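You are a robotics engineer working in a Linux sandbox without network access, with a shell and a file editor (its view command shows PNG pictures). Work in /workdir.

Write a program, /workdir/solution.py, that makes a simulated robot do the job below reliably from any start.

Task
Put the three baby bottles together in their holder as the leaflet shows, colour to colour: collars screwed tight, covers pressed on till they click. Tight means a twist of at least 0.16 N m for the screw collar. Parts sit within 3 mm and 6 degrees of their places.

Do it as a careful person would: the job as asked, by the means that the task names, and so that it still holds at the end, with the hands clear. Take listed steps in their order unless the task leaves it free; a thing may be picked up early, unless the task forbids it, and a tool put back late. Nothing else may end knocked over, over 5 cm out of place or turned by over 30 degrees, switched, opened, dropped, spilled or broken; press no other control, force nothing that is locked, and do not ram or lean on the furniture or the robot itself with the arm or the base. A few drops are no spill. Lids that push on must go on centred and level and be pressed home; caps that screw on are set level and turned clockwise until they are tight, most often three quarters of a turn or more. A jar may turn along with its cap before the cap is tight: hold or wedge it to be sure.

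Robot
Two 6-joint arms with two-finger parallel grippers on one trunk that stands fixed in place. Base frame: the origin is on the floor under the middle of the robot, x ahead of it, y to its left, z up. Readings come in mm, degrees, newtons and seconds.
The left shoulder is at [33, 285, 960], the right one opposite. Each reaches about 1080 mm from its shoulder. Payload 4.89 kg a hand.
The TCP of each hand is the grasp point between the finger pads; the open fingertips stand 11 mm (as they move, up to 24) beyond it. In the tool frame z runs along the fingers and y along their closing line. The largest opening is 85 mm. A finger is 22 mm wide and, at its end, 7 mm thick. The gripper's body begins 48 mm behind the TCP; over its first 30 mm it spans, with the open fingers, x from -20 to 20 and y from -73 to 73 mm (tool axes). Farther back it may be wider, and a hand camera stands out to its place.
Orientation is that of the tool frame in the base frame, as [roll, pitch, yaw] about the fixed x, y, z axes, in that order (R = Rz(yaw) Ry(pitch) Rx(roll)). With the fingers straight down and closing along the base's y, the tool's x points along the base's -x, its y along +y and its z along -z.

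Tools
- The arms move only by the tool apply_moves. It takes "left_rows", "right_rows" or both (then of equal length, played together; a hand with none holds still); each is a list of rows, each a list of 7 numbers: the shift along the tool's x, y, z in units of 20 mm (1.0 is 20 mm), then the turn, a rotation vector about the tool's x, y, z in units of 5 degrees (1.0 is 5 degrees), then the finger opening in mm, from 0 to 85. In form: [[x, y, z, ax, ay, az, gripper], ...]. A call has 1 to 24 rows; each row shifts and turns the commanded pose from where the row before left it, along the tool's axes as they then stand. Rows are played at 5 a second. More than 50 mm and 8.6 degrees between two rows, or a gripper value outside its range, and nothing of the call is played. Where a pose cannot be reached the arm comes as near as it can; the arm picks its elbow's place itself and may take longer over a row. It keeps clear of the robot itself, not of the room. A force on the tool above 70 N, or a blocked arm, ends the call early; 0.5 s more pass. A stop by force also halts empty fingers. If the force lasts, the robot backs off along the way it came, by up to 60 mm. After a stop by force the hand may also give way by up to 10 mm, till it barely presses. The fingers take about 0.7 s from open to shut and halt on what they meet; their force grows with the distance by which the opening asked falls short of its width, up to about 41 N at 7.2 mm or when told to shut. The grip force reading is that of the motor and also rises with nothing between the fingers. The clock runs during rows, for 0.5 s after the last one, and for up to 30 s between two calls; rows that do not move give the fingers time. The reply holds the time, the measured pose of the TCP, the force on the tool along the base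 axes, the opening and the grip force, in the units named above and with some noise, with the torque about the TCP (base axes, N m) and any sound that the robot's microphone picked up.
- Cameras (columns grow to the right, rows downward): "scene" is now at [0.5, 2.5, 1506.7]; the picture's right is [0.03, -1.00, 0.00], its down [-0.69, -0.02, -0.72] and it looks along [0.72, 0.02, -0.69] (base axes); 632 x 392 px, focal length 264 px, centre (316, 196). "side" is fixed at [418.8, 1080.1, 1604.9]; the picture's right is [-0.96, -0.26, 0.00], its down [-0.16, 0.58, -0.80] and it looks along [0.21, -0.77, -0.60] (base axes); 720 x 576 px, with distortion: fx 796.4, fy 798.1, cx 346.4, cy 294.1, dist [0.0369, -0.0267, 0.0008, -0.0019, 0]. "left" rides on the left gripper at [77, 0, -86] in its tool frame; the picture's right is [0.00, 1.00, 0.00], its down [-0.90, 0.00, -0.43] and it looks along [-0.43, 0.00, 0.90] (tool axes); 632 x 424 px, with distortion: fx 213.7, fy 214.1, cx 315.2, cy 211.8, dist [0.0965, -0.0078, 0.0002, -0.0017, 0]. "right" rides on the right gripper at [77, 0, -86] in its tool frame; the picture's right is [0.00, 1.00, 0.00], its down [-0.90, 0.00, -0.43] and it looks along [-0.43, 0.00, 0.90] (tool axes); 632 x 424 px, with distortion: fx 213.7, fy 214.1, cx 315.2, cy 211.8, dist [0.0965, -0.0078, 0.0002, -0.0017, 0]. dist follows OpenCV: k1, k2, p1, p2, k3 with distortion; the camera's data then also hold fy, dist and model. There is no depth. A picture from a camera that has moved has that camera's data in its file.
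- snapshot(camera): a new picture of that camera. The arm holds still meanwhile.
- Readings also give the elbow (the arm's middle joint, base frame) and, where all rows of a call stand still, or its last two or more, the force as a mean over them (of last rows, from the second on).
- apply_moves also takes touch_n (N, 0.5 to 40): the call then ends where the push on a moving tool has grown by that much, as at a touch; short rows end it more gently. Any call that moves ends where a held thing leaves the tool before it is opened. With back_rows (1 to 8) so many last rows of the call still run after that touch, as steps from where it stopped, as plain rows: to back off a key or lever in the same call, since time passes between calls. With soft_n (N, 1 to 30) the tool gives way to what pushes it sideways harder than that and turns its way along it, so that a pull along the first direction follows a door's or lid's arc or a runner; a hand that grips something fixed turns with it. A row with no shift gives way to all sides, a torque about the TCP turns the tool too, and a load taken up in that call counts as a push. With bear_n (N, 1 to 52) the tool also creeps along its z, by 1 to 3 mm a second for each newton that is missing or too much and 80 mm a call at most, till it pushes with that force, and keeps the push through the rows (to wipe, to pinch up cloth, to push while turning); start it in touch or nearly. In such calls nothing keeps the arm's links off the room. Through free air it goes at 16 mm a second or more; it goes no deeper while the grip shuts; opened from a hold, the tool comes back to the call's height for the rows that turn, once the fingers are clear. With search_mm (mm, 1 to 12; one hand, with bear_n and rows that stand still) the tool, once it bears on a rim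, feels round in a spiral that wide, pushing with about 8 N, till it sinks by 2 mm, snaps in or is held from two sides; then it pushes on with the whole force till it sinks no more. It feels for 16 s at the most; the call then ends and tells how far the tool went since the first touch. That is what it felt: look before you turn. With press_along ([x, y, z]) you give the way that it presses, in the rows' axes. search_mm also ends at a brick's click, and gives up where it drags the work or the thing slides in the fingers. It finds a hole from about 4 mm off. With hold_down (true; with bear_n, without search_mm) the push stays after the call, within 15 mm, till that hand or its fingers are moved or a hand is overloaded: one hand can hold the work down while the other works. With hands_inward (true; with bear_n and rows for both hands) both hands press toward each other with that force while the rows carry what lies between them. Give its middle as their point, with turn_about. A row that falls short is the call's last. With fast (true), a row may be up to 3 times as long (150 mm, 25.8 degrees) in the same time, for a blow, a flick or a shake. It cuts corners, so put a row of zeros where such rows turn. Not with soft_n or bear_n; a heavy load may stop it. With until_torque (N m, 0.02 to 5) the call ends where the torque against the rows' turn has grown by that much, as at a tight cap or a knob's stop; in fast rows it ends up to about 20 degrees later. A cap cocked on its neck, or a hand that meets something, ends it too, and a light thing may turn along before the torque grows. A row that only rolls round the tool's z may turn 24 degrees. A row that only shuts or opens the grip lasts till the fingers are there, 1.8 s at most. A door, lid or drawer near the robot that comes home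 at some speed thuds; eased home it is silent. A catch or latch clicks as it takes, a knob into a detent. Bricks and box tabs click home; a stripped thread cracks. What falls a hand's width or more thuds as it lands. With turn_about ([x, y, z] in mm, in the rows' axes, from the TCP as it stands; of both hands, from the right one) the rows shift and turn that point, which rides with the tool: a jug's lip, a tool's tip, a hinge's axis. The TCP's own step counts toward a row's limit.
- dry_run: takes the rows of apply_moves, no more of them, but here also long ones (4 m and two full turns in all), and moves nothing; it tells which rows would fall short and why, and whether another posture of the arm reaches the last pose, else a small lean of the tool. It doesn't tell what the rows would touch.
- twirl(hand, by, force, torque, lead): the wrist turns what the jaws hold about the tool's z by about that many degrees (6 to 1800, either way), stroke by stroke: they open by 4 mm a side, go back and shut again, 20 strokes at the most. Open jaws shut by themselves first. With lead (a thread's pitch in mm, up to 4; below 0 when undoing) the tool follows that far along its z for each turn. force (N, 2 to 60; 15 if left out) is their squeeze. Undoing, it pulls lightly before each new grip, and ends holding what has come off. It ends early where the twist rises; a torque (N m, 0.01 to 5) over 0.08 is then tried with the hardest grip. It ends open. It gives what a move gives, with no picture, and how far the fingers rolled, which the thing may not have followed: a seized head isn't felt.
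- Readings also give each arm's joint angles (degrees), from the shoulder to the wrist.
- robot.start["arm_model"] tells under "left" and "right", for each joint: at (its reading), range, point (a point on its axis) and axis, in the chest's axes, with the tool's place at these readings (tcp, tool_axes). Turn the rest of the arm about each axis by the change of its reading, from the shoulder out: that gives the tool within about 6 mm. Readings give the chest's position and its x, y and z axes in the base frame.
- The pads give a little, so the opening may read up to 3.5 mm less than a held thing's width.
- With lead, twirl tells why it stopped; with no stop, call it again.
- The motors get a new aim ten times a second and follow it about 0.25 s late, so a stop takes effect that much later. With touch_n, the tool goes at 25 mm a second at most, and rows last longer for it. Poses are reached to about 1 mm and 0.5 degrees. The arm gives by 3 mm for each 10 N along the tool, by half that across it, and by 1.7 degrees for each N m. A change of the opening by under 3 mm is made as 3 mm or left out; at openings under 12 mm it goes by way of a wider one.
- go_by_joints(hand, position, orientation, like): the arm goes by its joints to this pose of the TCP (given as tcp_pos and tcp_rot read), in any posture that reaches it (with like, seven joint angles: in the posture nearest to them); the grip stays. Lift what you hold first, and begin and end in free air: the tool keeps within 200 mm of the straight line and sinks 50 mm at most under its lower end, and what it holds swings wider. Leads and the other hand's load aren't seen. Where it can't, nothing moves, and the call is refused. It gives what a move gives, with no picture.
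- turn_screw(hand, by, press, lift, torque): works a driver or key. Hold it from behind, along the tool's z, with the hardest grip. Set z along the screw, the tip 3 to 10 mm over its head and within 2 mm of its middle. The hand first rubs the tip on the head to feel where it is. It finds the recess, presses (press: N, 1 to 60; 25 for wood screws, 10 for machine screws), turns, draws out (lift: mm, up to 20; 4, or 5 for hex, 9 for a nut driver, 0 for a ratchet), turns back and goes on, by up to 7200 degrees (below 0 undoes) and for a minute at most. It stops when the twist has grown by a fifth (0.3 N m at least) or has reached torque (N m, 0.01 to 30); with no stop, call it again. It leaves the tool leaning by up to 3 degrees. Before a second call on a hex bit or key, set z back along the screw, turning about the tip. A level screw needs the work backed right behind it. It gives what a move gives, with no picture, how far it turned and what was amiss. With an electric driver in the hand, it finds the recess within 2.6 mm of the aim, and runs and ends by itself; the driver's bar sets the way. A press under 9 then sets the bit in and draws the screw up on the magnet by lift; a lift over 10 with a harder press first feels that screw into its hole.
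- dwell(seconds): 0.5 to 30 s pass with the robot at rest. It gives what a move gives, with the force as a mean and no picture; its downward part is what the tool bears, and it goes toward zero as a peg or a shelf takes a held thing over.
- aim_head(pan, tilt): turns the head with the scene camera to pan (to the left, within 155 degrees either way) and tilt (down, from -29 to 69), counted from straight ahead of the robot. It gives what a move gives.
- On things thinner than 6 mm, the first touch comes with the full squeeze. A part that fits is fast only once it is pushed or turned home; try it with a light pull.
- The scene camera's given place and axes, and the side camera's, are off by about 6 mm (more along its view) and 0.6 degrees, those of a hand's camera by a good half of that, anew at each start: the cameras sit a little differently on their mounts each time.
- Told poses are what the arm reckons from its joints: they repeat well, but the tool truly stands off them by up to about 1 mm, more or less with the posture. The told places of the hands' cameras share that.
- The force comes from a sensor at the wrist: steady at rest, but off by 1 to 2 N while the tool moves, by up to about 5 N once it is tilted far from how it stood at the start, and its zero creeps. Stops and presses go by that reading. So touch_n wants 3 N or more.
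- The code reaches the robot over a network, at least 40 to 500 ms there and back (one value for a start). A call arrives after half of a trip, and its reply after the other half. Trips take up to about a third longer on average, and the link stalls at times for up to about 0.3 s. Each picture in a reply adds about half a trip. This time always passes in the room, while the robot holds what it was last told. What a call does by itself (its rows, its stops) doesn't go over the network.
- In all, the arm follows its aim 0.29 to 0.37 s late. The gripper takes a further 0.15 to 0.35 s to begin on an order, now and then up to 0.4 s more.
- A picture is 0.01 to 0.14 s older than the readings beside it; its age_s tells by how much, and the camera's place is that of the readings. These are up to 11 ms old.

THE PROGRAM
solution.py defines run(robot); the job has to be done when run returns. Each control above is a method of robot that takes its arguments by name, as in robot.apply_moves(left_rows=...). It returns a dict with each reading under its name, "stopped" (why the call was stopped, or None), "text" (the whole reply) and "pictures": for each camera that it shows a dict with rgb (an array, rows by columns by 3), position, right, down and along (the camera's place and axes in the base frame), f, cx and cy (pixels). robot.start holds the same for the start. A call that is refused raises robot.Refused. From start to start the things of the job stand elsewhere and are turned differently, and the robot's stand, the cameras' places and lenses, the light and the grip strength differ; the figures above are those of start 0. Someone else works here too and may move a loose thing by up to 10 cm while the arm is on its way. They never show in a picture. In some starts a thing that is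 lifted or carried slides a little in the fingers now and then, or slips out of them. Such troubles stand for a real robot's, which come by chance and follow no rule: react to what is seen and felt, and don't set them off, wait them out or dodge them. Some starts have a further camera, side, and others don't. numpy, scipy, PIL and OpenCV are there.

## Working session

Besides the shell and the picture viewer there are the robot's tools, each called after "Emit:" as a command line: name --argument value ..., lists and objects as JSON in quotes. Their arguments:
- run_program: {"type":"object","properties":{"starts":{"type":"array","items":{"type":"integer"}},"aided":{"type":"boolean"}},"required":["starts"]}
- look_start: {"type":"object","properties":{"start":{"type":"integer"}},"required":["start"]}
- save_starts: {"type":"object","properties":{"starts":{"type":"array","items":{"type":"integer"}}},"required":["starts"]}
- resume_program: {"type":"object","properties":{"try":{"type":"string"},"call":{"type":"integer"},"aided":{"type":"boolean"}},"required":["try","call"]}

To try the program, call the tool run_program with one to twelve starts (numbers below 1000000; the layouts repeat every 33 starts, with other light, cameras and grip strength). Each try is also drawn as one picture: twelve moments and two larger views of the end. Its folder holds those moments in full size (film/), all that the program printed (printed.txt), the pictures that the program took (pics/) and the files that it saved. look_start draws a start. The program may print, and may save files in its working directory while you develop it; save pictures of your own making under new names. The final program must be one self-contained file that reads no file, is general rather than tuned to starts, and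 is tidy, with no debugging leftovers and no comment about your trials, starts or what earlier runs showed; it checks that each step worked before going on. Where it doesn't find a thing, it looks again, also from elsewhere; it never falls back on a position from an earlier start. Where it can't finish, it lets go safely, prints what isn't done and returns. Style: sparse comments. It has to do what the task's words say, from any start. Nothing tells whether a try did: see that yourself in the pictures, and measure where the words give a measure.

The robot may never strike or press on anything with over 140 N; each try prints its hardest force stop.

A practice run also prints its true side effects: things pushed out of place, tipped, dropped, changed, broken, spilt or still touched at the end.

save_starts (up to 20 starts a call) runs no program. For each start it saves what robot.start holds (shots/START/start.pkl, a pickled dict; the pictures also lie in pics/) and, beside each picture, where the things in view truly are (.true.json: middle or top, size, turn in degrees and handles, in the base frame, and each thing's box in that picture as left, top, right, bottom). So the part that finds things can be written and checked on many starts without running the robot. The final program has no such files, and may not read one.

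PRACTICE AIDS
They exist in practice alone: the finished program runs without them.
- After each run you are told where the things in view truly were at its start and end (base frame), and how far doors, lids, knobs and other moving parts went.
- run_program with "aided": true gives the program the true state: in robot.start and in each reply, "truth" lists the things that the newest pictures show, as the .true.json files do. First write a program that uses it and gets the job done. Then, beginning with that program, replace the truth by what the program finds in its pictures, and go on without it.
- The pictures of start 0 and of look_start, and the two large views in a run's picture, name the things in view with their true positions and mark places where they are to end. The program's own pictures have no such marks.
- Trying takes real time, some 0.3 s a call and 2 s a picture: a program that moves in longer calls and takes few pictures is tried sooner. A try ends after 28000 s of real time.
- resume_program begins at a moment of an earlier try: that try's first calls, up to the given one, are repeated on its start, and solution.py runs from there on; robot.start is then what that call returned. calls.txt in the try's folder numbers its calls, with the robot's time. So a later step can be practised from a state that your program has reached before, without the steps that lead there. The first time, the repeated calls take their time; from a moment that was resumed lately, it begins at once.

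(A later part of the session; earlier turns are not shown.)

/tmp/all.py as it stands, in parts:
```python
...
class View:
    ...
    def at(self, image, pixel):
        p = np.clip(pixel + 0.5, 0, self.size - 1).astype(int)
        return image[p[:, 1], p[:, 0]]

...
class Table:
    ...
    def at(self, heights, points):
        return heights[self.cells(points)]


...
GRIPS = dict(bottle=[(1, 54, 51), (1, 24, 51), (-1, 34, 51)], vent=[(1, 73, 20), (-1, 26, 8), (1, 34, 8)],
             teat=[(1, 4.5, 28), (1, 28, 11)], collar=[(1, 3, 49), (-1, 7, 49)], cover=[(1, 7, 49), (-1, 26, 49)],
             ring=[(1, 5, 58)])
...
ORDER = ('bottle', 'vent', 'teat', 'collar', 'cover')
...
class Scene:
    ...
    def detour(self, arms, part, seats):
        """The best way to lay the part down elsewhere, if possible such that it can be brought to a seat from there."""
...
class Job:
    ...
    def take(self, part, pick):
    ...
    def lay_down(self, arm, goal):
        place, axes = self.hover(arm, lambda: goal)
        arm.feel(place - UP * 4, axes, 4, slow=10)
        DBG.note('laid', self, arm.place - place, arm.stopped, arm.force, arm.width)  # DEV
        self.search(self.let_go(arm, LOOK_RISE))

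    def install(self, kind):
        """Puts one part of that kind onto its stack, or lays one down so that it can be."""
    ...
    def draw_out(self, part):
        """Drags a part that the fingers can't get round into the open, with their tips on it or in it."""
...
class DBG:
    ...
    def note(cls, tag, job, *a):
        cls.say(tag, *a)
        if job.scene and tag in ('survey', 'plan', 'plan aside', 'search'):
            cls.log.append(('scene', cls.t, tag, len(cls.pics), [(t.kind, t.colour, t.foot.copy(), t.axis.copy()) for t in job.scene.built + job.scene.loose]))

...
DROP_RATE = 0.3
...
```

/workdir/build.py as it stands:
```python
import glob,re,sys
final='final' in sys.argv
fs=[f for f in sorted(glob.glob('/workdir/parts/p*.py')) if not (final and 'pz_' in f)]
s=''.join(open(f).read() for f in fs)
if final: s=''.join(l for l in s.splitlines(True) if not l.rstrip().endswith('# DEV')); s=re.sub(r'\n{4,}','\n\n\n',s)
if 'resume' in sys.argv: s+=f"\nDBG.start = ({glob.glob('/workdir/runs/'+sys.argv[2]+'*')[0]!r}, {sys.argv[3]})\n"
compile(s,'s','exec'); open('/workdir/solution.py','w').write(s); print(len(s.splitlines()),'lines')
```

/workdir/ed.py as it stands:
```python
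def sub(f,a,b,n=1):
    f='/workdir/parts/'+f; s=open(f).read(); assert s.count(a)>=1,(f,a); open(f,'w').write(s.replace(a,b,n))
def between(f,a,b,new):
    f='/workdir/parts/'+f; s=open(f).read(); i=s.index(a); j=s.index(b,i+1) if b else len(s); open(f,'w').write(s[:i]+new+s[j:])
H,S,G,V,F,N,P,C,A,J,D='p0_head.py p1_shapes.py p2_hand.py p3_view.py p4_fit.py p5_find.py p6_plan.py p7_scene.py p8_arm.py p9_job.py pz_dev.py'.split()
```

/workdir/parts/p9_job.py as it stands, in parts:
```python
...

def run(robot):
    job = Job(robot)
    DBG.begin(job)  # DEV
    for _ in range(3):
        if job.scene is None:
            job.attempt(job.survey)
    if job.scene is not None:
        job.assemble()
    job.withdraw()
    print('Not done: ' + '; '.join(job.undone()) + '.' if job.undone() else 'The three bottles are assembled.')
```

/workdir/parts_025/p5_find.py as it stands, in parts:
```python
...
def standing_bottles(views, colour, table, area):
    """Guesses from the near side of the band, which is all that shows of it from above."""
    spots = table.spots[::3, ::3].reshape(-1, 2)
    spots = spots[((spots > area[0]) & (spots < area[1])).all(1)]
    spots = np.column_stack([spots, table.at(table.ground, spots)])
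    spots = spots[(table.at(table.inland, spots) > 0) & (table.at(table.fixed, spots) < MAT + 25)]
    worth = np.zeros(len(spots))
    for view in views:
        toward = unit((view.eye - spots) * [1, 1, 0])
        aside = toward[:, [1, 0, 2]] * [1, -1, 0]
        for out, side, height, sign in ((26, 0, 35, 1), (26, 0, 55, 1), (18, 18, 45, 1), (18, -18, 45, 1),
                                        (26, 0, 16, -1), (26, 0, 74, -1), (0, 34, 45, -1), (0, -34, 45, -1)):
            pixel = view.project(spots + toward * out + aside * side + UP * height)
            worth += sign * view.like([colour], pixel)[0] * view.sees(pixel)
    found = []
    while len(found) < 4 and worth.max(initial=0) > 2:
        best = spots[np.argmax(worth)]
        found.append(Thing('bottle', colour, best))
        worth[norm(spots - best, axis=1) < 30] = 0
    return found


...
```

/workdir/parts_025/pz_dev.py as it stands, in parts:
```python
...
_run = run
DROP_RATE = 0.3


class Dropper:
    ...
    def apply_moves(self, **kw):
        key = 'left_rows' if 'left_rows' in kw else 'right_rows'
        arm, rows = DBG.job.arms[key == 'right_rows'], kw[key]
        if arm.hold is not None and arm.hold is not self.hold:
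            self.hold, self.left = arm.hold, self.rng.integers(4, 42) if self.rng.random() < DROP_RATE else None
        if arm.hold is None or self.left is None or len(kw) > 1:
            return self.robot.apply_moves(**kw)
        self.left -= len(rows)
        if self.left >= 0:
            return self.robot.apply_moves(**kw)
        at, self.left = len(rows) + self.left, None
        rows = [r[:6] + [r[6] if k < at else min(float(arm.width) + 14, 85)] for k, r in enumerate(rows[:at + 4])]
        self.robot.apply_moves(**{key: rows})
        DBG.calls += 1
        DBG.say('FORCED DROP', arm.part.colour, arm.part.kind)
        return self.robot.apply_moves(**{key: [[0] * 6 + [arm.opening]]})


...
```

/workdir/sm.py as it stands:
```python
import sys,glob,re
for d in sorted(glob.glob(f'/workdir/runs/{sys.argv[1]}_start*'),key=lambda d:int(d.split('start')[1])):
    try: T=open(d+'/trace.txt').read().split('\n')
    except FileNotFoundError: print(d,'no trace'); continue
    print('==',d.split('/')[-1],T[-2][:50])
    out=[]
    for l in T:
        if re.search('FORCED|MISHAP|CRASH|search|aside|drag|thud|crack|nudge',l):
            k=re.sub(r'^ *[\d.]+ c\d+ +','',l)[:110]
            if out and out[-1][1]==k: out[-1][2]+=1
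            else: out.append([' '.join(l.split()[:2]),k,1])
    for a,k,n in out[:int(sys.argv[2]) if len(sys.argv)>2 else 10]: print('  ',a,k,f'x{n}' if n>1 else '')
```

View /workdir/v/a.png

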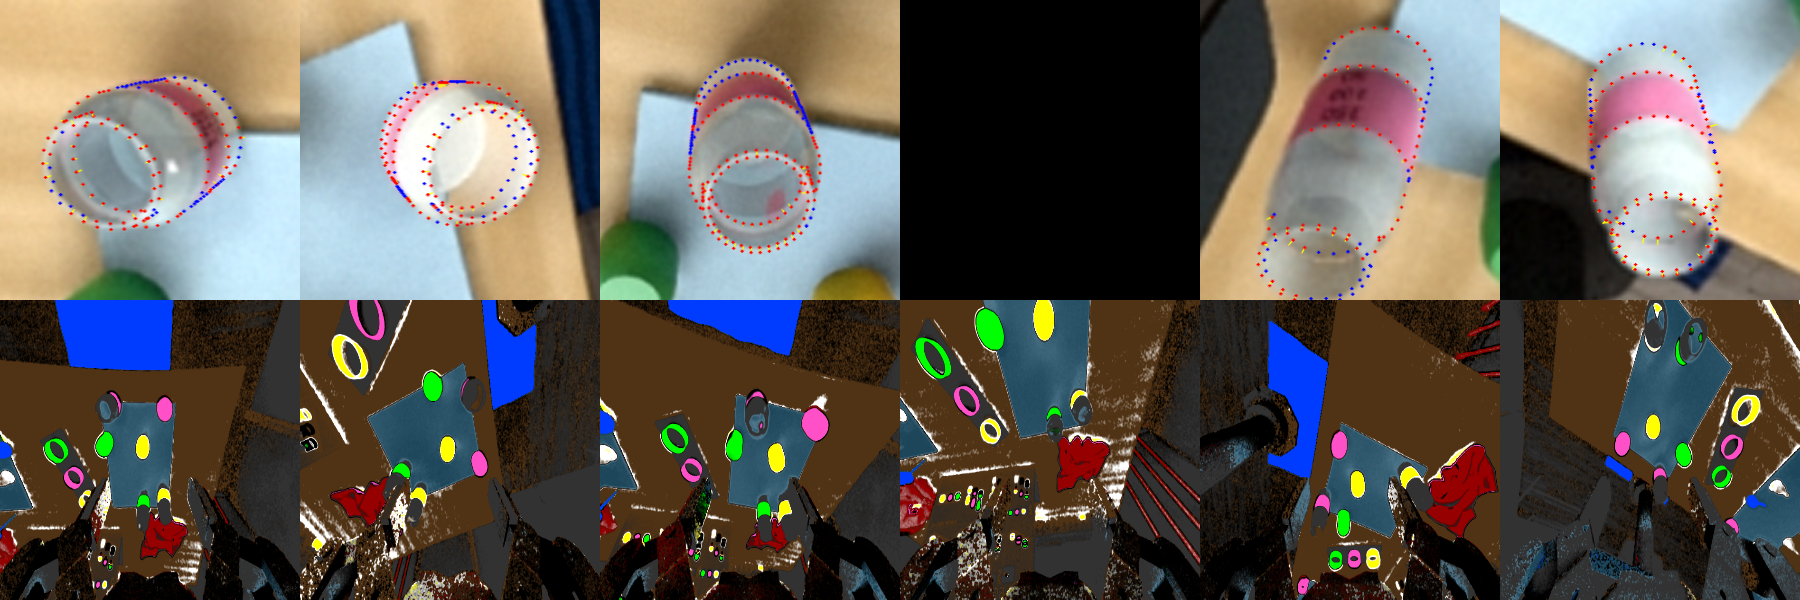

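```bash
cd /workdir && python - <<'E'
from ed import *
sub(N,"spots = np.column_stack([spots, table.at(table.ground, spots)])","spots = np.column_stack([spots, table.at(cv2.dilate(table.ground, np.ones((9, 9))), spots)])")
sub(N,"while len(found) < 4 and","while len(found) < 9 and")
sub(D,"""DROP_RATE = 0.3
""","""DROP_RATE = dict(bottle=0, vent=0, teat=0.55, collar=0.4, cover=0.4)
FORCE_NUDGE = True
""")
sub(D,"< DROP_RATE else","< DROP_RATE[arm.part.kind] else")
sub(D,"""def run(robot):
""","""def forced_install(job, kind, install=Job.install, done=collections.Counter()):
    for part in job.scene.loose:
        if part.kind == kind and kind in ORDER[2:] and part.tilt > 45 and done[kind, part.colour] < 1:
            done[kind, part.colour] += 1
            return job.draw_out(part)
    if kind == 'teat' and not done['nipple']:
        done['nipple'], part = 1, next(t for t in job.scene.loose if t.kind == 'teat')
        keep, GRIPS['teat'] = GRIPS['teat'], GRIPS['teat'][1:]
        way = job.scene.detour(job.arms, part, [])
        GRIPS['teat'] = keep
        if way:
            DBG.note('plan aside', job, part, way[1].hold.slant, way[2].thing)
            job.take(part, way[1])
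            return job.lay_down(way[1].arm, (way[2].thing, way[2].obstacles, way[2].rise))
    return install(job, kind)


def run(robot):
    if FORCE_NUDGE:
        Job.install = forced_install
""")
E
python t_find2.py 0 1 025_start33; python build.py
```

```text
025_start33 18 15 low 0.98 []
2045 lines
```

Emit:
run_program --starts '[34,37,43,44,45,46]' --aided true

```text
start 34: the program ran to its end; ended at 1158 s after 552 calls; force stops 0; side effects: none; picture: runs/026_start34/film.png
truly, at the start (base frame, mm): bottle holder middle [729.0, 101.0, 755.0], turned -76.0 degrees; feeding bottle middle [740.0, 400.0, 799.0], turned -89.0 degrees; vent tube middle [658.0, -81.0, 757.0], turned -13.0 degrees; rubber teat middle [569.0, -99.0, 768.0], turned 54.0 degrees; feeding bottle middle [769.0, 300.0, 799.0], turned -31.0 degrees; vent tube middle [834.0, -344.0, 782.0], turned 114.0 degrees; rubber teat middle [854.0, -192.0, 760.0], turned -163.0 degrees; feeding bottle middle [751.0, 503.0, 799.0], turned -3.0 degrees; vent tube middle [739.0, -209.0, 761.0], turned 161.0 degrees; rubber teat middle [658.0, -262.0, 768.0], turned 21.0 degrees; screw collar middle [568.0, -385.0, 750.0], turned 111.0 degrees; teat cover middle [512.0, 252.0, 767.0], turned -146.0 degrees; screw collar middle [503.0, -105.0, 755.0], turned -90.0 degrees; teat cover middle [619.0, 387.0, 771.0], turned -153.0 degrees; screw collar middle [480.0, -304.0, 750.0], turned 97.0 degrees; teat cover middle [627.0, 495.0, 771.0], turned 118.0 degrees
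truly, at the end (base frame, mm): bottle holder middle [730.0, 101.0, 755.0], turned -77.0 degrees; feeding bottle middle [711.0, 184.0, 803.0], turned -136.0 degrees; vent tube middle [731.0, 102.0, 828.0], turned 111.0 degrees; rubber teat middle [751.0, 18.0, 876.0], turned 80.0 degrees; feeding bottle middle [731.0, 101.0, 803.0], turned -65.0 degrees; vent tube middle [712.0, 185.0, 828.0], turned 157.0 degrees; rubber teat middle [731.0, 101.0, 876.0], turned -151.0 degrees; feeding bottle middle [751.0, 17.0, 803.0], turned -70.0 degrees; vent tube middle [751.0, 17.0, 828.0], turned 7.0 degrees; rubber teat middle [712.0, 185.0, 876.0], turned 96.0 degrees; screw collar middle [711.0, 184.0, 854.0], turned -82.0 degrees; teat cover middle [711.0, 184.0, 880.0], turned -162.0 degrees; screw collar middle [731.0, 101.0, 854.0], turned 142.0 degrees; teat cover middle [731.0, 101.0, 880.0], turned -153.0 degrees; screw collar middle [751.0, 17.0, 854.0], turned -53.0 degrees; teat cover middle [751.0, 17.0, 880.0], turned 48.0 degrees
Note: the teat slipped out of the fingers.
Note: the teat slipped out of the fingers.
Note: the teat slipped out of the fingers.
Note: a cover has been moved.
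Note: the cover slipped out of the fingers.
The three bottles are assembled.

start 37: the program ran to its end; ended at 1415 s after 733 calls; force stops 0; side effects: none; picture: runs/026_start37/film.png
truly, at the start (base frame, mm): bottle holder middle [714.0, 30.0, 755.0], turned 180.0 degrees; feeding bottle middle [517.0, 380.0, 799.0], turned -57.0 degrees; vent tube middle [604.0, -170.0, 761.0], turned 108.0 degrees; rubber teat middle [702.0, -160.0, 768.0], turned 129.0 degrees; feeding bottle middle [712.0, 236.0, 799.0], turned 45.0 degrees; vent tube middle [636.0, -332.0, 761.0], turned 82.0 degrees; rubber teat middle [568.0, -266.0, 768.0], turned 153.0 degrees; feeding bottle middle [704.0, 355.0, 799.0], turned 60.0 degrees; vent tube middle [697.0, -277.0, 761.0], turned -18.0 degrees; rubber teat middle [848.0, -290.0, 764.0], turned -25.0 degrees; screw collar middle [494.0, -367.0, 755.0], turned -81.0 degrees; teat cover middle [564.0, 235.0, 771.0], turned -62.0 degrees; screw collar middle [514.0, -148.0, 758.0], turned -169.0 degrees; teat cover middle [795.0, 342.0, 771.0], turned 121.0 degrees; screw collar middle [840.0, -222.0, 755.0], turned 82.0 degrees; teat cover middle [624.0, 466.0, 768.0], turned 39.0 degrees
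truly, at the end (base frame, mm): bottle holder middle [714.0, 30.0, 755.0], turned 179.0 degrees; feeding bottle middle [800.0, 29.0, 803.0], turned -170.0 degrees; vent tube middle [800.0, 29.0, 828.0], turned 146.0 degrees; rubber teat middle [628.0, 31.0, 876.0], turned 116.0 degrees; feeding bottle middle [714.0, 31.0, 803.0], turned -5.0 degrees; vent tube middle [714.0, 31.0, 828.0], turned 112.0 degrees; rubber teat middle [800.0, 29.0, 876.0], turned -135.0 degrees; feeding bottle middle [628.0, 32.0, 803.0], turned 39.0 degrees; vent tube middle [628.0, 31.0, 828.0], turned 140.0 degrees; rubber teat middle [714.0, 31.0, 876.0], turned -32.0 degrees; screw collar middle [800.0, 29.0, 854.0], turned 110.0 degrees; teat cover middle [800.0, 29.0, 880.0], turned -100.0 degrees; screw collar middle [714.0, 31.0, 854.0], turned -12.0 degrees; teat cover middle [699.0, 32.0, 881.0], turned 126.0 degrees; screw collar middle [628.0, 32.0, 854.0], turned -59.0 degrees; teat cover middle [628.0, 32.0, 880.0], turned 36.0 degrees
Note: the teat slipped out of the fingers.
Note: the collar slipped out of the fingers.
Note: the collar slipped out of the fingers.
Note: the cover slipped out of the fingers.
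Note: the cover slipped out of the fingers.
Not done: no cover on the pink place.

start 43: the program ran to its end; ended at 1073 s after 520 calls; force stops 0; side effects: none; picture: runs/026_start43/film.png
truly, at the start (base frame, mm): bottle holder middle [728.0, 20.0, 755.0], turned 141.0 degrees; feeding bottle middle [751.0, 352.0, 799.0], turned 48.0 degrees; vent tube middle [820.0, -184.0, 794.0], turned -90.0 degrees; rubber teat middle [692.0, -132.0, 766.0], turned 123.0 degrees; feeding bottle middle [849.0, 227.0, 799.0], turned 180.0 degrees; vent tube middle [759.0, -264.0, 761.0], turned -138.0 degrees; rubber teat middle [697.0, -418.0, 764.0], turned 152.0 degrees; feeding bottle middle [580.0, 410.0, 799.0], turned 172.0 degrees; vent tube middle [820.0, -406.0, 782.0], turned 176.0 degrees; rubber teat middle [874.0, -253.0, 768.0], turned -85.0 degrees; screw collar middle [543.0, -324.0, 755.0], turned 120.0 degrees; teat cover middle [572.0, 205.0, 771.0], turned -122.0 degrees; screw collar middle [593.0, -171.0, 758.0], turned 14.0 degrees; teat cover middle [602.0, 303.0, 771.0], turned -15.0 degrees; screw collar middle [625.0, -301.0, 758.0], turned 12.0 degrees; teat cover middle [673.0, 445.0, 769.0], turned 76.0 degrees
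truly, at the end (base frame, mm): bottle holder middle [728.0, 19.0, 755.0], turned 141.0 degrees; feeding bottle middle [795.0, -35.0, 803.0], turned -27.0 degrees; vent tube middle [728.0, 20.0, 828.0], turned -82.0 degrees; rubber teat middle [796.0, -36.0, 876.0], turned 70.0 degrees; feeding bottle middle [729.0, 20.0, 803.0], turned 161.0 degrees; vent tube middle [795.0, -36.0, 828.0], turned 71.0 degrees; rubber teat middle [728.0, 20.0, 876.0], turned 156.0 degrees; feeding bottle middle [663.0, 74.0, 803.0], turned 131.0 degrees; vent tube middle [663.0, 74.0, 828.0], turned -151.0 degrees; rubber teat middle [663.0, 74.0, 876.0], turned -170.0 degrees; screw collar middle [795.0, -35.0, 854.0], turned -80.0 degrees; teat cover middle [795.0, -35.0, 880.0], turned -135.0 degrees; screw collar middle [729.0, 20.0, 854.0], turned -135.0 degrees; teat cover middle [729.0, 20.0, 880.0], turned 0.0 degrees; screw collar middle [663.0, 74.0, 854.0], turned 156.0 degrees; teat cover middle [663.0, 74.0, 880.0], turned -2.0 degrees
Note: the teat slipped out of the fingers.
Note: the teat slipped out of the fingers.
Note: the teat slipped out of the fingers.
Note: the teat slipped out of the fingers.
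The three bottles are assembled.

start 44: the program ran to its end; ended at 1361 s after 668 calls; force stops 0; side effects: none; picture: runs/026_start44/film.png
truly, at the start (base frame, mm): bottle holder middle [653.0, -25.0, 755.0], turned -18.0 degrees; feeding bottle middle [782.0, 294.0, 799.0], turned 98.0 degrees; vent tube middle [735.0, -212.0, 761.0], turned 103.0 degrees; rubber teat middle [666.0, -192.0, 768.0], turned -73.0 degrees; feeding bottle middle [705.0, 193.0, 799.0], turned -23.0 degrees; vent tube middle [576.0, -478.0, 782.0], turned 48.0 degrees; rubber teat middle [493.0, -320.0, 765.0], turned 136.0 degrees; feeding bottle middle [698.0, 398.0, 799.0], turned 28.0 degrees; vent tube middle [834.0, -424.0, 757.0], turned -137.0 degrees; rubber teat middle [601.0, -292.0, 768.0], turned -47.0 degrees; screw collar middle [491.0, -416.0, 755.0], turned -120.0 degrees; teat cover middle [553.0, 215.0, 771.0], turned -143.0 degrees; screw collar middle [568.0, -181.0, 756.0], turned 170.0 degrees; teat cover middle [665.0, 299.0, 771.0], turned 162.0 degrees; screw collar middle [600.0, -382.0, 758.0], turned -154.0 degrees; teat cover middle [579.0, 307.0, 771.0], turned 163.0 degrees
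truly, at the end (base frame, mm): bottle holder middle [652.0, -24.0, 755.0], turned -17.0 degrees; feeding bottle middle [571.0, 2.0, 803.0], turned 39.0 degrees; vent tube middle [571.0, 2.0, 828.0], turned -93.0 degrees; rubber teat middle [736.0, -49.0, 876.0], turned -79.0 degrees; feeding bottle middle [653.0, -24.0, 803.0], turned -74.0 degrees; vent tube middle [736.0, -49.0, 828.0], turned 28.0 degrees; rubber teat middle [571.0, 2.0, 876.0], turned 169.0 degrees; feeding bottle middle [735.0, -49.0, 803.0], turned -52.0 degrees; vent tube middle [653.0, -24.0, 828.0], turned 125.0 degrees; rubber teat middle [653.0, -24.0, 876.0], turned -37.0 degrees; screw collar middle [571.0, 2.0, 854.0], turned 87.0 degrees; teat cover middle [571.0, 2.0, 880.0], turned 174.0 degrees; screw collar middle [653.0, -24.0, 854.0], turned -8.0 degrees; teat cover middle [653.0, -24.0, 880.0], turned 132.0 degrees; screw collar middle [735.0, -49.0, 854.0], turned 9.0 degrees; teat cover middle [735.0, -49.0, 880.0], turned 144.0 degrees
Note: the teat slipped out of the fingers.
Note: the collar slipped out of the fingers.
Note: the collar slipped out of the fingers.
Note: the collar slipped out of the fingers.
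Note: the cover slipped out of the fingers.
Note: the cover slipped out of the fingers.
The three bottles are assembled.

start 45: the program ran to its end; ended at 1542 s after 742 calls; force stops 0; side effects: bb collar pink on the floor; picture: runs/026_start45/film.png
truly, at the start (base frame, mm): bottle holder middle [728.0, 113.0, 755.0], turned -6.0 degrees; feeding bottle middle [668.0, 453.0, 799.0], turned 76.0 degrees; vent tube middle [840.0, -80.0, 782.0], turned 175.0 degrees; rubber teat middle [682.0, -126.0, 768.0], turned -25.0 degrees; feeding bottle middle [560.0, 196.0, 766.0], turned -21.0 degrees; vent tube middle [596.0, -295.0, 761.0], turned -178.0 degrees; rubber teat middle [657.0, -323.0, 768.0], turned -75.0 degrees; feeding bottle middle [803.0, 595.0, 766.0], turned -179.0 degrees; vent tube middle [760.0, -212.0, 794.0], turned -24.0 degrees; rubber teat middle [810.0, -283.0, 768.0], turned -118.0 degrees; screw collar middle [512.0, -311.0, 758.0], turned -21.0 degrees; teat cover middle [541.0, 285.0, 771.0], turned 37.0 degrees; screw collar middle [502.0, -90.0, 754.0], turned -158.0 degrees; teat cover middle [624.0, 324.0, 771.0], turned 86.0 degrees; screw collar middle [507.0, -217.0, 758.0], turned 84.0 degrees; teat cover middle [556.0, 482.0, 771.0], turned 141.0 degrees
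truly, at the end (base frame, mm): bottle holder middle [729.0, 111.0, 755.0], turned -5.0 degrees; feeding bottle middle [644.0, 119.0, 803.0], turned 28.0 degrees; vent tube middle [730.0, 112.0, 828.0], turned -155.0 degrees; rubber teat middle [815.0, 103.0, 876.0], turned 6.0 degrees; feeding bottle middle [729.0, 112.0, 803.0], turned 25.0 degrees; vent tube middle [815.0, 103.0, 828.0], turned 138.0 degrees; rubber teat middle [644.0, 119.0, 876.0], turned 54.0 degrees; feeding bottle middle [815.0, 103.0, 803.0], turned 162.0 degrees; vent tube middle [645.0, 120.0, 828.0], turned -18.0 degrees; rubber teat middle [730.0, 112.0, 876.0], turned 168.0 degrees; screw collar middle [644.0, 119.0, 854.0], turned 141.0 degrees; teat cover middle [644.0, 119.0, 880.0], turned 8.0 degrees; screw collar middle [518.0, 56.0, 10.0], turned 4.0 degrees; teat cover middle [624.0, 324.0, 771.0], turned 86.0 degrees; screw collar middle [815.0, 103.0, 854.0], turned -88.0 degrees; teat cover middle [815.0, 103.0, 880.0], turned 111.0 degrees
Note: the teat slipped out of the fingers.
Note: the teat slipped out of the fingers.
Note: the collar slipped out of the fingers.
Note: the collar slipped out of the fingers.
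Not done: no collar on the pink place; no cover on the pink place.

start 46: the program ran to its end; ended at 1503 s after 695 calls; force stops 0; side effects: none; picture: runs/026_start46/film.png
truly, at the start (base frame, mm): bottle holder middle [760.0, 55.0, 755.0], turned 30.0 degrees; feeding bottle middle [639.0, 457.0, 799.0], turned 174.0 degrees; vent tube middle [780.0, -179.0, 761.0], turned 131.0 degrees; rubber teat middle [689.0, -128.0, 765.0], turned 99.0 degrees; feeding bottle middle [841.0, 527.0, 766.0], turned -175.0 degrees; vent tube middle [887.0, -251.0, 782.0], turned 40.0 degrees; rubber teat middle [541.0, -397.0, 764.0], turned 110.0 degrees; feeding bottle middle [771.0, 450.0, 799.0], turned -2.0 degrees; vent tube middle [789.0, -285.0, 761.0], turned -160.0 degrees; rubber teat middle [534.0, -236.0, 764.0], turned 54.0 degrees; screw collar middle [689.0, -198.0, 758.0], turned 87.0 degrees; teat cover middle [582.0, 216.0, 771.0], turned 22.0 degrees; screw collar middle [593.0, -134.0, 756.0], turned -76.0 degrees; teat cover middle [845.0, 337.0, 771.0], turned 43.0 degrees; screw collar middle [628.0, -342.0, 758.0], turned 61.0 degrees; teat cover middle [713.0, 350.0, 771.0], turned -39.0 degrees
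truly, at the end (base frame, mm): bottle holder middle [760.0, 55.0, 755.0], turned 30.0 degrees; feeding bottle middle [686.0, 13.0, 803.0], turned 178.0 degrees; vent tube middle [835.0, 98.0, 828.0], turned 94.0 degrees; rubber teat middle [686.0, 12.0, 876.0], turned 114.0 degrees; feeding bottle middle [761.0, 55.0, 803.0], turned 63.0 degrees; vent tube middle [687.0, 12.0, 828.0], turned 84.0 degrees; rubber teat middle [761.0, 56.0, 876.0], turned -150.0 degrees; feeding bottle middle [835.0, 98.0, 803.0], turned -1.0 degrees; vent tube middle [762.0, 56.0, 828.0], turned 82.0 degrees; rubber teat middle [623.0, 261.0, 760.0], turned -63.0 degrees; screw collar middle [686.0, 13.0, 854.0], turned -97.0 degrees; teat cover middle [686.0, 13.0, 880.0], turned 25.0 degrees; screw collar middle [761.0, 55.0, 854.0], turned 60.0 degrees; teat cover middle [761.0, 55.0, 880.0], turned 13.0 degrees; screw collar middle [631.0, -317.0, 758.0], turned 57.0 degrees; teat cover middle [713.0, 350.0, 771.0], turned -39.0 degrees
Note: the teat slipped out of the fingers.
Note: the teat slipped out of the fingers.
Note: the teat slipped out of the fingers.
Note: the teat slipped out of the fingers.
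Note: the teat slipped out of the fingers.
Note: a teat has been moved.
Note: the beige teat is out of reach.
Note: the beige teat is out of reach.
Note: the fingers missed the collar.
Note: the collar slipped out of the fingers.
Note: the fingers missed the cover.
Not done: no teat on the yellow place; no collar on the yellow place; no cover on the yellow place.
```

```bash
cd /workdir && sed -i "s/|nudge'/|nudge|touching|dragged'/" sm.py && python sm.py 026 50 | grep -v "slipped out" | cut -c1-135
```

```text
== 026_start34 1158.3 c552 END real 810.47 cpu 96.93
   346.5 c163 plan aside <beige teat [ 657.2 -262.4  767.8] t0 s1.13> 0 <beige teat [ 678.  -174.   768.8] t0 s0.00> 
   428.9 c191 search 1 [<beige teat [ 680.4 -171.7  767.6] t1 s1.14>] 
   485.6 c223 FORCED DROP beige teat 
   511.2 c234 search 1 [<beige teat [ 680.4 -170.5  767.5] t0 s1.17>] 
   588.2 c269 FORCED DROP beige teat 
   607.2 c278 search 1 [<beige teat [ 853.5 -191.5  759.4] t1 s0.96>] 
   633.3 c293 FORCED DROP beige teat 
   964.6 c449 search 1 [<green cover [515.  196.9 763. ] t0 s0.70>] 
   964.6 c449 MISHAP a cover has been moved 
   1031.2 c486 FORCED DROP yellow cover 
   1051.3 c495 search 1 [<yellow cover [738.3 313.  770.8] t0 s0.82>] 
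== 026_start37 1414.7 c733 END real 965.76 cpu 134.49
   230.9 c119 plan aside <blue vent [ 696.6 -276.3  760.8] t77 s0.71> right -75 1.07 0.46 <blue vent [ 604.  -474.   753.7]  
   292.2 c147 search 1 [<blue vent [ 603.4 -473.8  753.1] t77 s0.77>] 
   388.2 c200 plan aside <beige teat [ 702.  -159.6  767.8] t0 s1.01> 0 <beige teat [ 682.  -216.   768.8] t0 s0.00> 
   422.7 c208 FORCED DROP beige teat 
   448.2 c219 search 1 [<beige teat [ 702.5 -159.8  767.2] t1 s1.10>] 
   675.7 c350 FORCED DROP green collar 
   781.6 c403 FORCED DROP pink collar 
   926.5 c476 FORCED DROP green cover 
   945.3 c485 search 1 [<green cover [752.3 238.3 771. ] t0 s0.81>] 
   1005.8 c522 FORCED DROP pink cover 
   1030.8 c532 search 1 [] 
   1124.2 c582 search hunt [[cover pink]] x4
== 026_start43 1072.5 c520 END real 725.51 cpu 84.13
   324.7 c160 plan aside <beige teat [ 873.5 -254.6  767.8] t1 s0.96> 0 <beige teat [ 780.  -480.   760.8] t0 s0.00> 
   356.4 c170 FORCED DROP beige teat 
   377.7 c180 search 1 [<beige teat [ 846.9 -490.9  753. ] t108 s1.03>] 
   377.7 c180 nudge <beige teat [ 846.9 -490.9  753. ] t108 s1.03> right [-60.   0.   0.] 0.00 
   387.9 c183 touching [ 0.8 -0.  -2.6] stop22 touch [-1.1  0.4  1.1] 
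   391.3 c184 dragged [-59.8  -0.3 -15. ] None [-0.5 -0.5  0.4] 
   413.5 c195 search 1 [<beige teat [ 845.1 -492.6  752.9] t111 s1.00>] 
   413.5 c195 plan aside <beige teat [ 845.1 -492.6  752.9] t111 s1.00> right 90 2.19 9.40 <beige teat [ 746.  -334.   775.9 
   469.9 c222 search 1 [<beige teat [ 745.7 -347.3  767.3] t2 s1.09>] 
   496.5 c238 FORCED DROP beige teat 
   574.9 c279 FORCED DROP beige teat 
   596.2 c289 search 1 [<beige teat [ 744.9 -347.7  767.5] t1 s1.08>] 
   619.3 c303 FORCED DROP beige teat 
== 026_start44 1361.2 c668 END real 910.84 cpu 144.22
   176.9 c77 search hunt [[teat beige]] 
   305.4 c144 plan aside <blue vent [ 734.7 -210.5  760.5] t77 s0.76> left 90 7.99 0.90 <blue vent [778.   74.  753.7] t77 s 
   375.5 c173 search 1 [<blue vent [787.1  82.4 752.9] t77 s0.71>] 
   412.4 c192 plan aside <blue vent [ 833.6 -422.1  756.9] t70 s0.85> right 90 3.35 1.03 <blue vent [ 690.  -526.   753.7] t 
   480.8 c221 search 1 [<blue vent [ 690.1 -525.   753. ] t77 s0.77>] 
   579.2 c271 plan aside <beige teat [ 600.3 -290.3  767.8] t0 s1.12> 0 <beige teat [ 676.  -298.   768.8] t0 s0.00> 
   657.6 c302 search 1 [<beige teat [ 681.1 -294.3  767.4] t0 s1.10>] 
   678.7 c316 FORCED DROP beige teat 
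   790.6 c377 search hunt [] 
   859.9 c416 FORCED DROP pink collar 
   881.9 c426 search 1 [<pink collar [ 566.9 -173.2  755.5] t12 s0.78>] 
   905.3 c440 FORCED DROP green collar 
   1084.1 c526 FORCED DROP yellow collar 
   1103.7 c535 search 1 [<yellow collar [ 684.3 -269.6  757.4] t2 s0.79>] 
   1217.4 c592 FORCED DROP green cover 
   1314.8 c647 FORCED DROP yellow cover 
== 026_start45 1542.2 c742 END real 964.06 cpu 130.58
   341.1 c162 plan aside <beige teat [ 658.8 -323.9  767.8] t0 s1.09> 0 <beige teat [ 748.  -430.   760.8] t0 s0.00> 
   424.4 c194 search 1 [<beige teat [ 750.4 -432.3  760.5] t1 s1.03>] 
   441.1 c204 FORCED DROP beige teat 
   465.2 c215 search 1 [<beige teat [ 750.  -353.3  773.2] t25 s0.63>] 
   489.5 c228 FORCED DROP beige teat 
   512.4 c238 search 1 [<beige teat [573.6 228.3 752.8] t113 s0.98>] 
   512.4 c238 nudge <beige teat [573.6 228.3 752.8] t113 s0.98> right [-30. -52.   0.] 0.00 
   522.3 c241 touching [-0.2 -0.  -2.2] stop21 touch [ 0.1 -1.1 -0.1] 
   525.7 c242 dragged [-29.5 -51.7 -10.7] None [ 0.7 -0.9 -0.7] 
   549.3 c253 search 1 [<beige teat [567.  197.3 753. ] t114 s1.02>] 
   549.3 c253 plan aside <beige teat [567.  197.3 753. ] t114 s1.02> right 90 8.91 8.41 <beige teat [572.   -2.  767.9] t32  
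   613.8 c281 search 1 [<beige teat [587.7  -2.2 761.1] t0 s0.96>] 
   784.0 c370 FORCED DROP pink collar 
   787.5 c371 TEXT heard: thud 
   808.6 c380 search 1 [] 
   909.5 c431 search hunt [[collar pink]] 
   1030.0 c486 FORCED DROP yellow collar 
   1049.1 c495 search 1 [<yellow collar [ 507.1 -216.3  757.9] t1 s0.70>] 
   1231.5 c587 search hunt [[collar pink]] x3
== 026_start46 1503.3 c695 END real 1109.49 cpu 147.96
   345.3 c166 plan aside <beige teat [ 541.1 -397.5  764.5] t15 s0.86> 0 <beige teat [ 736.  -314.   768.8] t0 s0.00> 
   388.3 c176 FORCED DROP beige teat 
   410.4 c186 search 1 [<beige teat [ 697.8 -443.4  752.7] t113 s1.00>] 
   410.4 c186 nudge <beige teat [ 697.8 -443.4  752.7] t113 s1.00> right [-15.5 -58.    0. ] 0.00 
   420.3 c189 touching [-0.  -0.1 -2.7] stop22 touch [ 0.2 -0.2  1.1] 
   423.7 c190 dragged [-15.4 -57.7  -9.4] None [0.8 0.7 0.6] 
   445.6 c201 search 1 [<beige teat [ 679.4 -482.5  761.2] t3 s0.87>] 
   505.7 c235 FORCED DROP beige teat 
   533.0 c245 search 1 [<beige teat [763.  -60.3 753.7] t113 s0.93>] 
   555.2 c256 FORCED DROP beige teat 
   575.1 c265 search 1 [<beige teat [ 744.2 -392.4  767.8] t1 s1.04>] 
   599.7 c279 FORCED DROP beige teat 
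   624.8 c289 nudge <beige teat [763.  -60.3 753.7] t113 s0.93> right [60.  0.  0.] 0.00 
   634.5 c292 touching [ 0.8  0.1 -4.4] stop22 touch [ 1.  -0.2  0.9] 
   637.9 c293 dragged [ 60.2  -0.  -14.5] None [ 0.9 -0.5  0.3] 
   662.6 c304 search 1 [<beige teat [775.3 -58.3 753.2] t113 s0.93>] 
   662.6 c304 nudge <beige teat [775.3 -58.3 753.2] t113 s0.93> right [60.  0.  0.] 0.00 
   673.5 c307 touching [ 0.1  0.7 -3.3] stop22 touch [ 0.8 -0.3  0.8] 
   676.9 c308 dragged [ 59.8   1.2 -11.1] None [ 1.  -0.3  0.2] 
   701.1 c319 search 1 [<beige teat [799.2 -47.3 753.1] t112 s0.90>] 
   701.1 c319 nudge <beige teat [799.2 -47.3 753.1] t112 s0.90> right [60.  0.  0.] 0.00 
   712.1 c322 touching [-0.4  0.  -4.2] stop22 touch [ 1.  -0.3  1. ] 
   715.6 c323 dragged [ 59.6  -0.2 -10.2] None [ 0.3 -0.5  0.1] 
   739.4 c334 search 1 [<beige teat [835.2 -29.4 762.5] t7 s0.70>] 
   781.4 c357 FORCED DROP beige teat 
   797.4 c366 search 1 [<beige teat [658.6 -91.9 754.6] t113 s0.56>] 
   822.9 c378 search 1 [] 
   934.3 c429 search hunt [] 
   934.3 c429 MISHAP a teat has been moved 
   960.9 c438 search 1 [<beige teat [977.8  98.2 755.6] t111 s0.56>] 
   960.9 c438 MISHAP the beige teat is out of reach 
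   981.7 c447 search 1 [<beige teat [975.7  83.7 762.6] t174 s0.61>] 
   981.7 c447 MISHAP the beige teat is out of reach 
   1035.7 c473 search 1 [<pink collar [ 592.9 -133.7  756.7] t17 s0.81>] 
   1035.7 c473 MISHAP the fingers missed the collar 
   1062.0 c485 FORCED DROP pink collar 
   1079.5 c494 search 1 [<pink collar [ 570.6 -188.1  758.9] t179 s0.72>] 
   1079.5 c494 nudge <pink collar [ 570.6 -188.1  758.9] t179 s0.72> right [30. 52.  0.] 0.00 
   1089.3 c497 touching [ 0.9  0.2 -5.7] stop22 touch [ 0.7 -0.6  1. ] 
   1092.7 c498 dragged [29.6 51.7 -5.6] None [-0.6 -3.   3.8] 
   1112.6 c508 search 3 [<green collar [ 705.3 -179.4  757.8] t0 s0.75> <pink collar [ 600.3 -138.5  758.6] t179 s0.74> <yell 
   1112.6 c508 plan aside <pink collar [ 600.3 -138.5  758.6] t179 s0.74> right -45 4.20 6.82 <pink collar [ 612.  -480.   76 
   1179.1 c537 search 1 [<pink collar [ 620.7 -485.9  765.7] t89 s0.73>] 
   1388.3 c638 search 1 [<green cover [583.8 186.7 768.5] t14 s0.83>] 
```

```bash
cd /workdir && ls && wc -l parts/*.py && ls runs | tail -20
```

```text
build.py
cal1.pkl
cal1.py
cal2.py
cal3.pkl
cal3.py
cam0.py
dev.py
ed.py
holdset.py
map.py
mont.py
parts
parts_025
pics
rep.py
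runs
shapes0.py
shots
show.py
sm.py
solution.py
src
start0
stats.py
stats2.py
t1.py
t_bad.py
t_col.py
t_dbg.py
t_find.py
t_find2.py
t_hold.py
t_mc.py
t_mem.py
t_plan.py
t_s7.py
t_s7b.py
t_teat.py
t_x.py
tab.py
tf.sh
v
v_hold.py
    53 parts/p0_head.py
   108 parts/p1_shapes.py
    41 parts/p2_hand.py
   123 parts/p3_view.py
   244 parts/p4_fit.py
   243 parts/p5_find.py
   248 parts/p6_plan.py
   145 parts/p7_scene.py
   105 parts/p8_arm.py
   562 parts/p9_job.py
   173 parts/pz_dev.py
  2045 total
023_start4
023_start7
024_start15
024_start16
024_start17
024_start18
024_start19
024_start36
025_start33
025_start35
025_start38
025_start39
025_start41
025_start42
026_start34
026_start37
026_start43
026_start44
026_start45
026_start46
```

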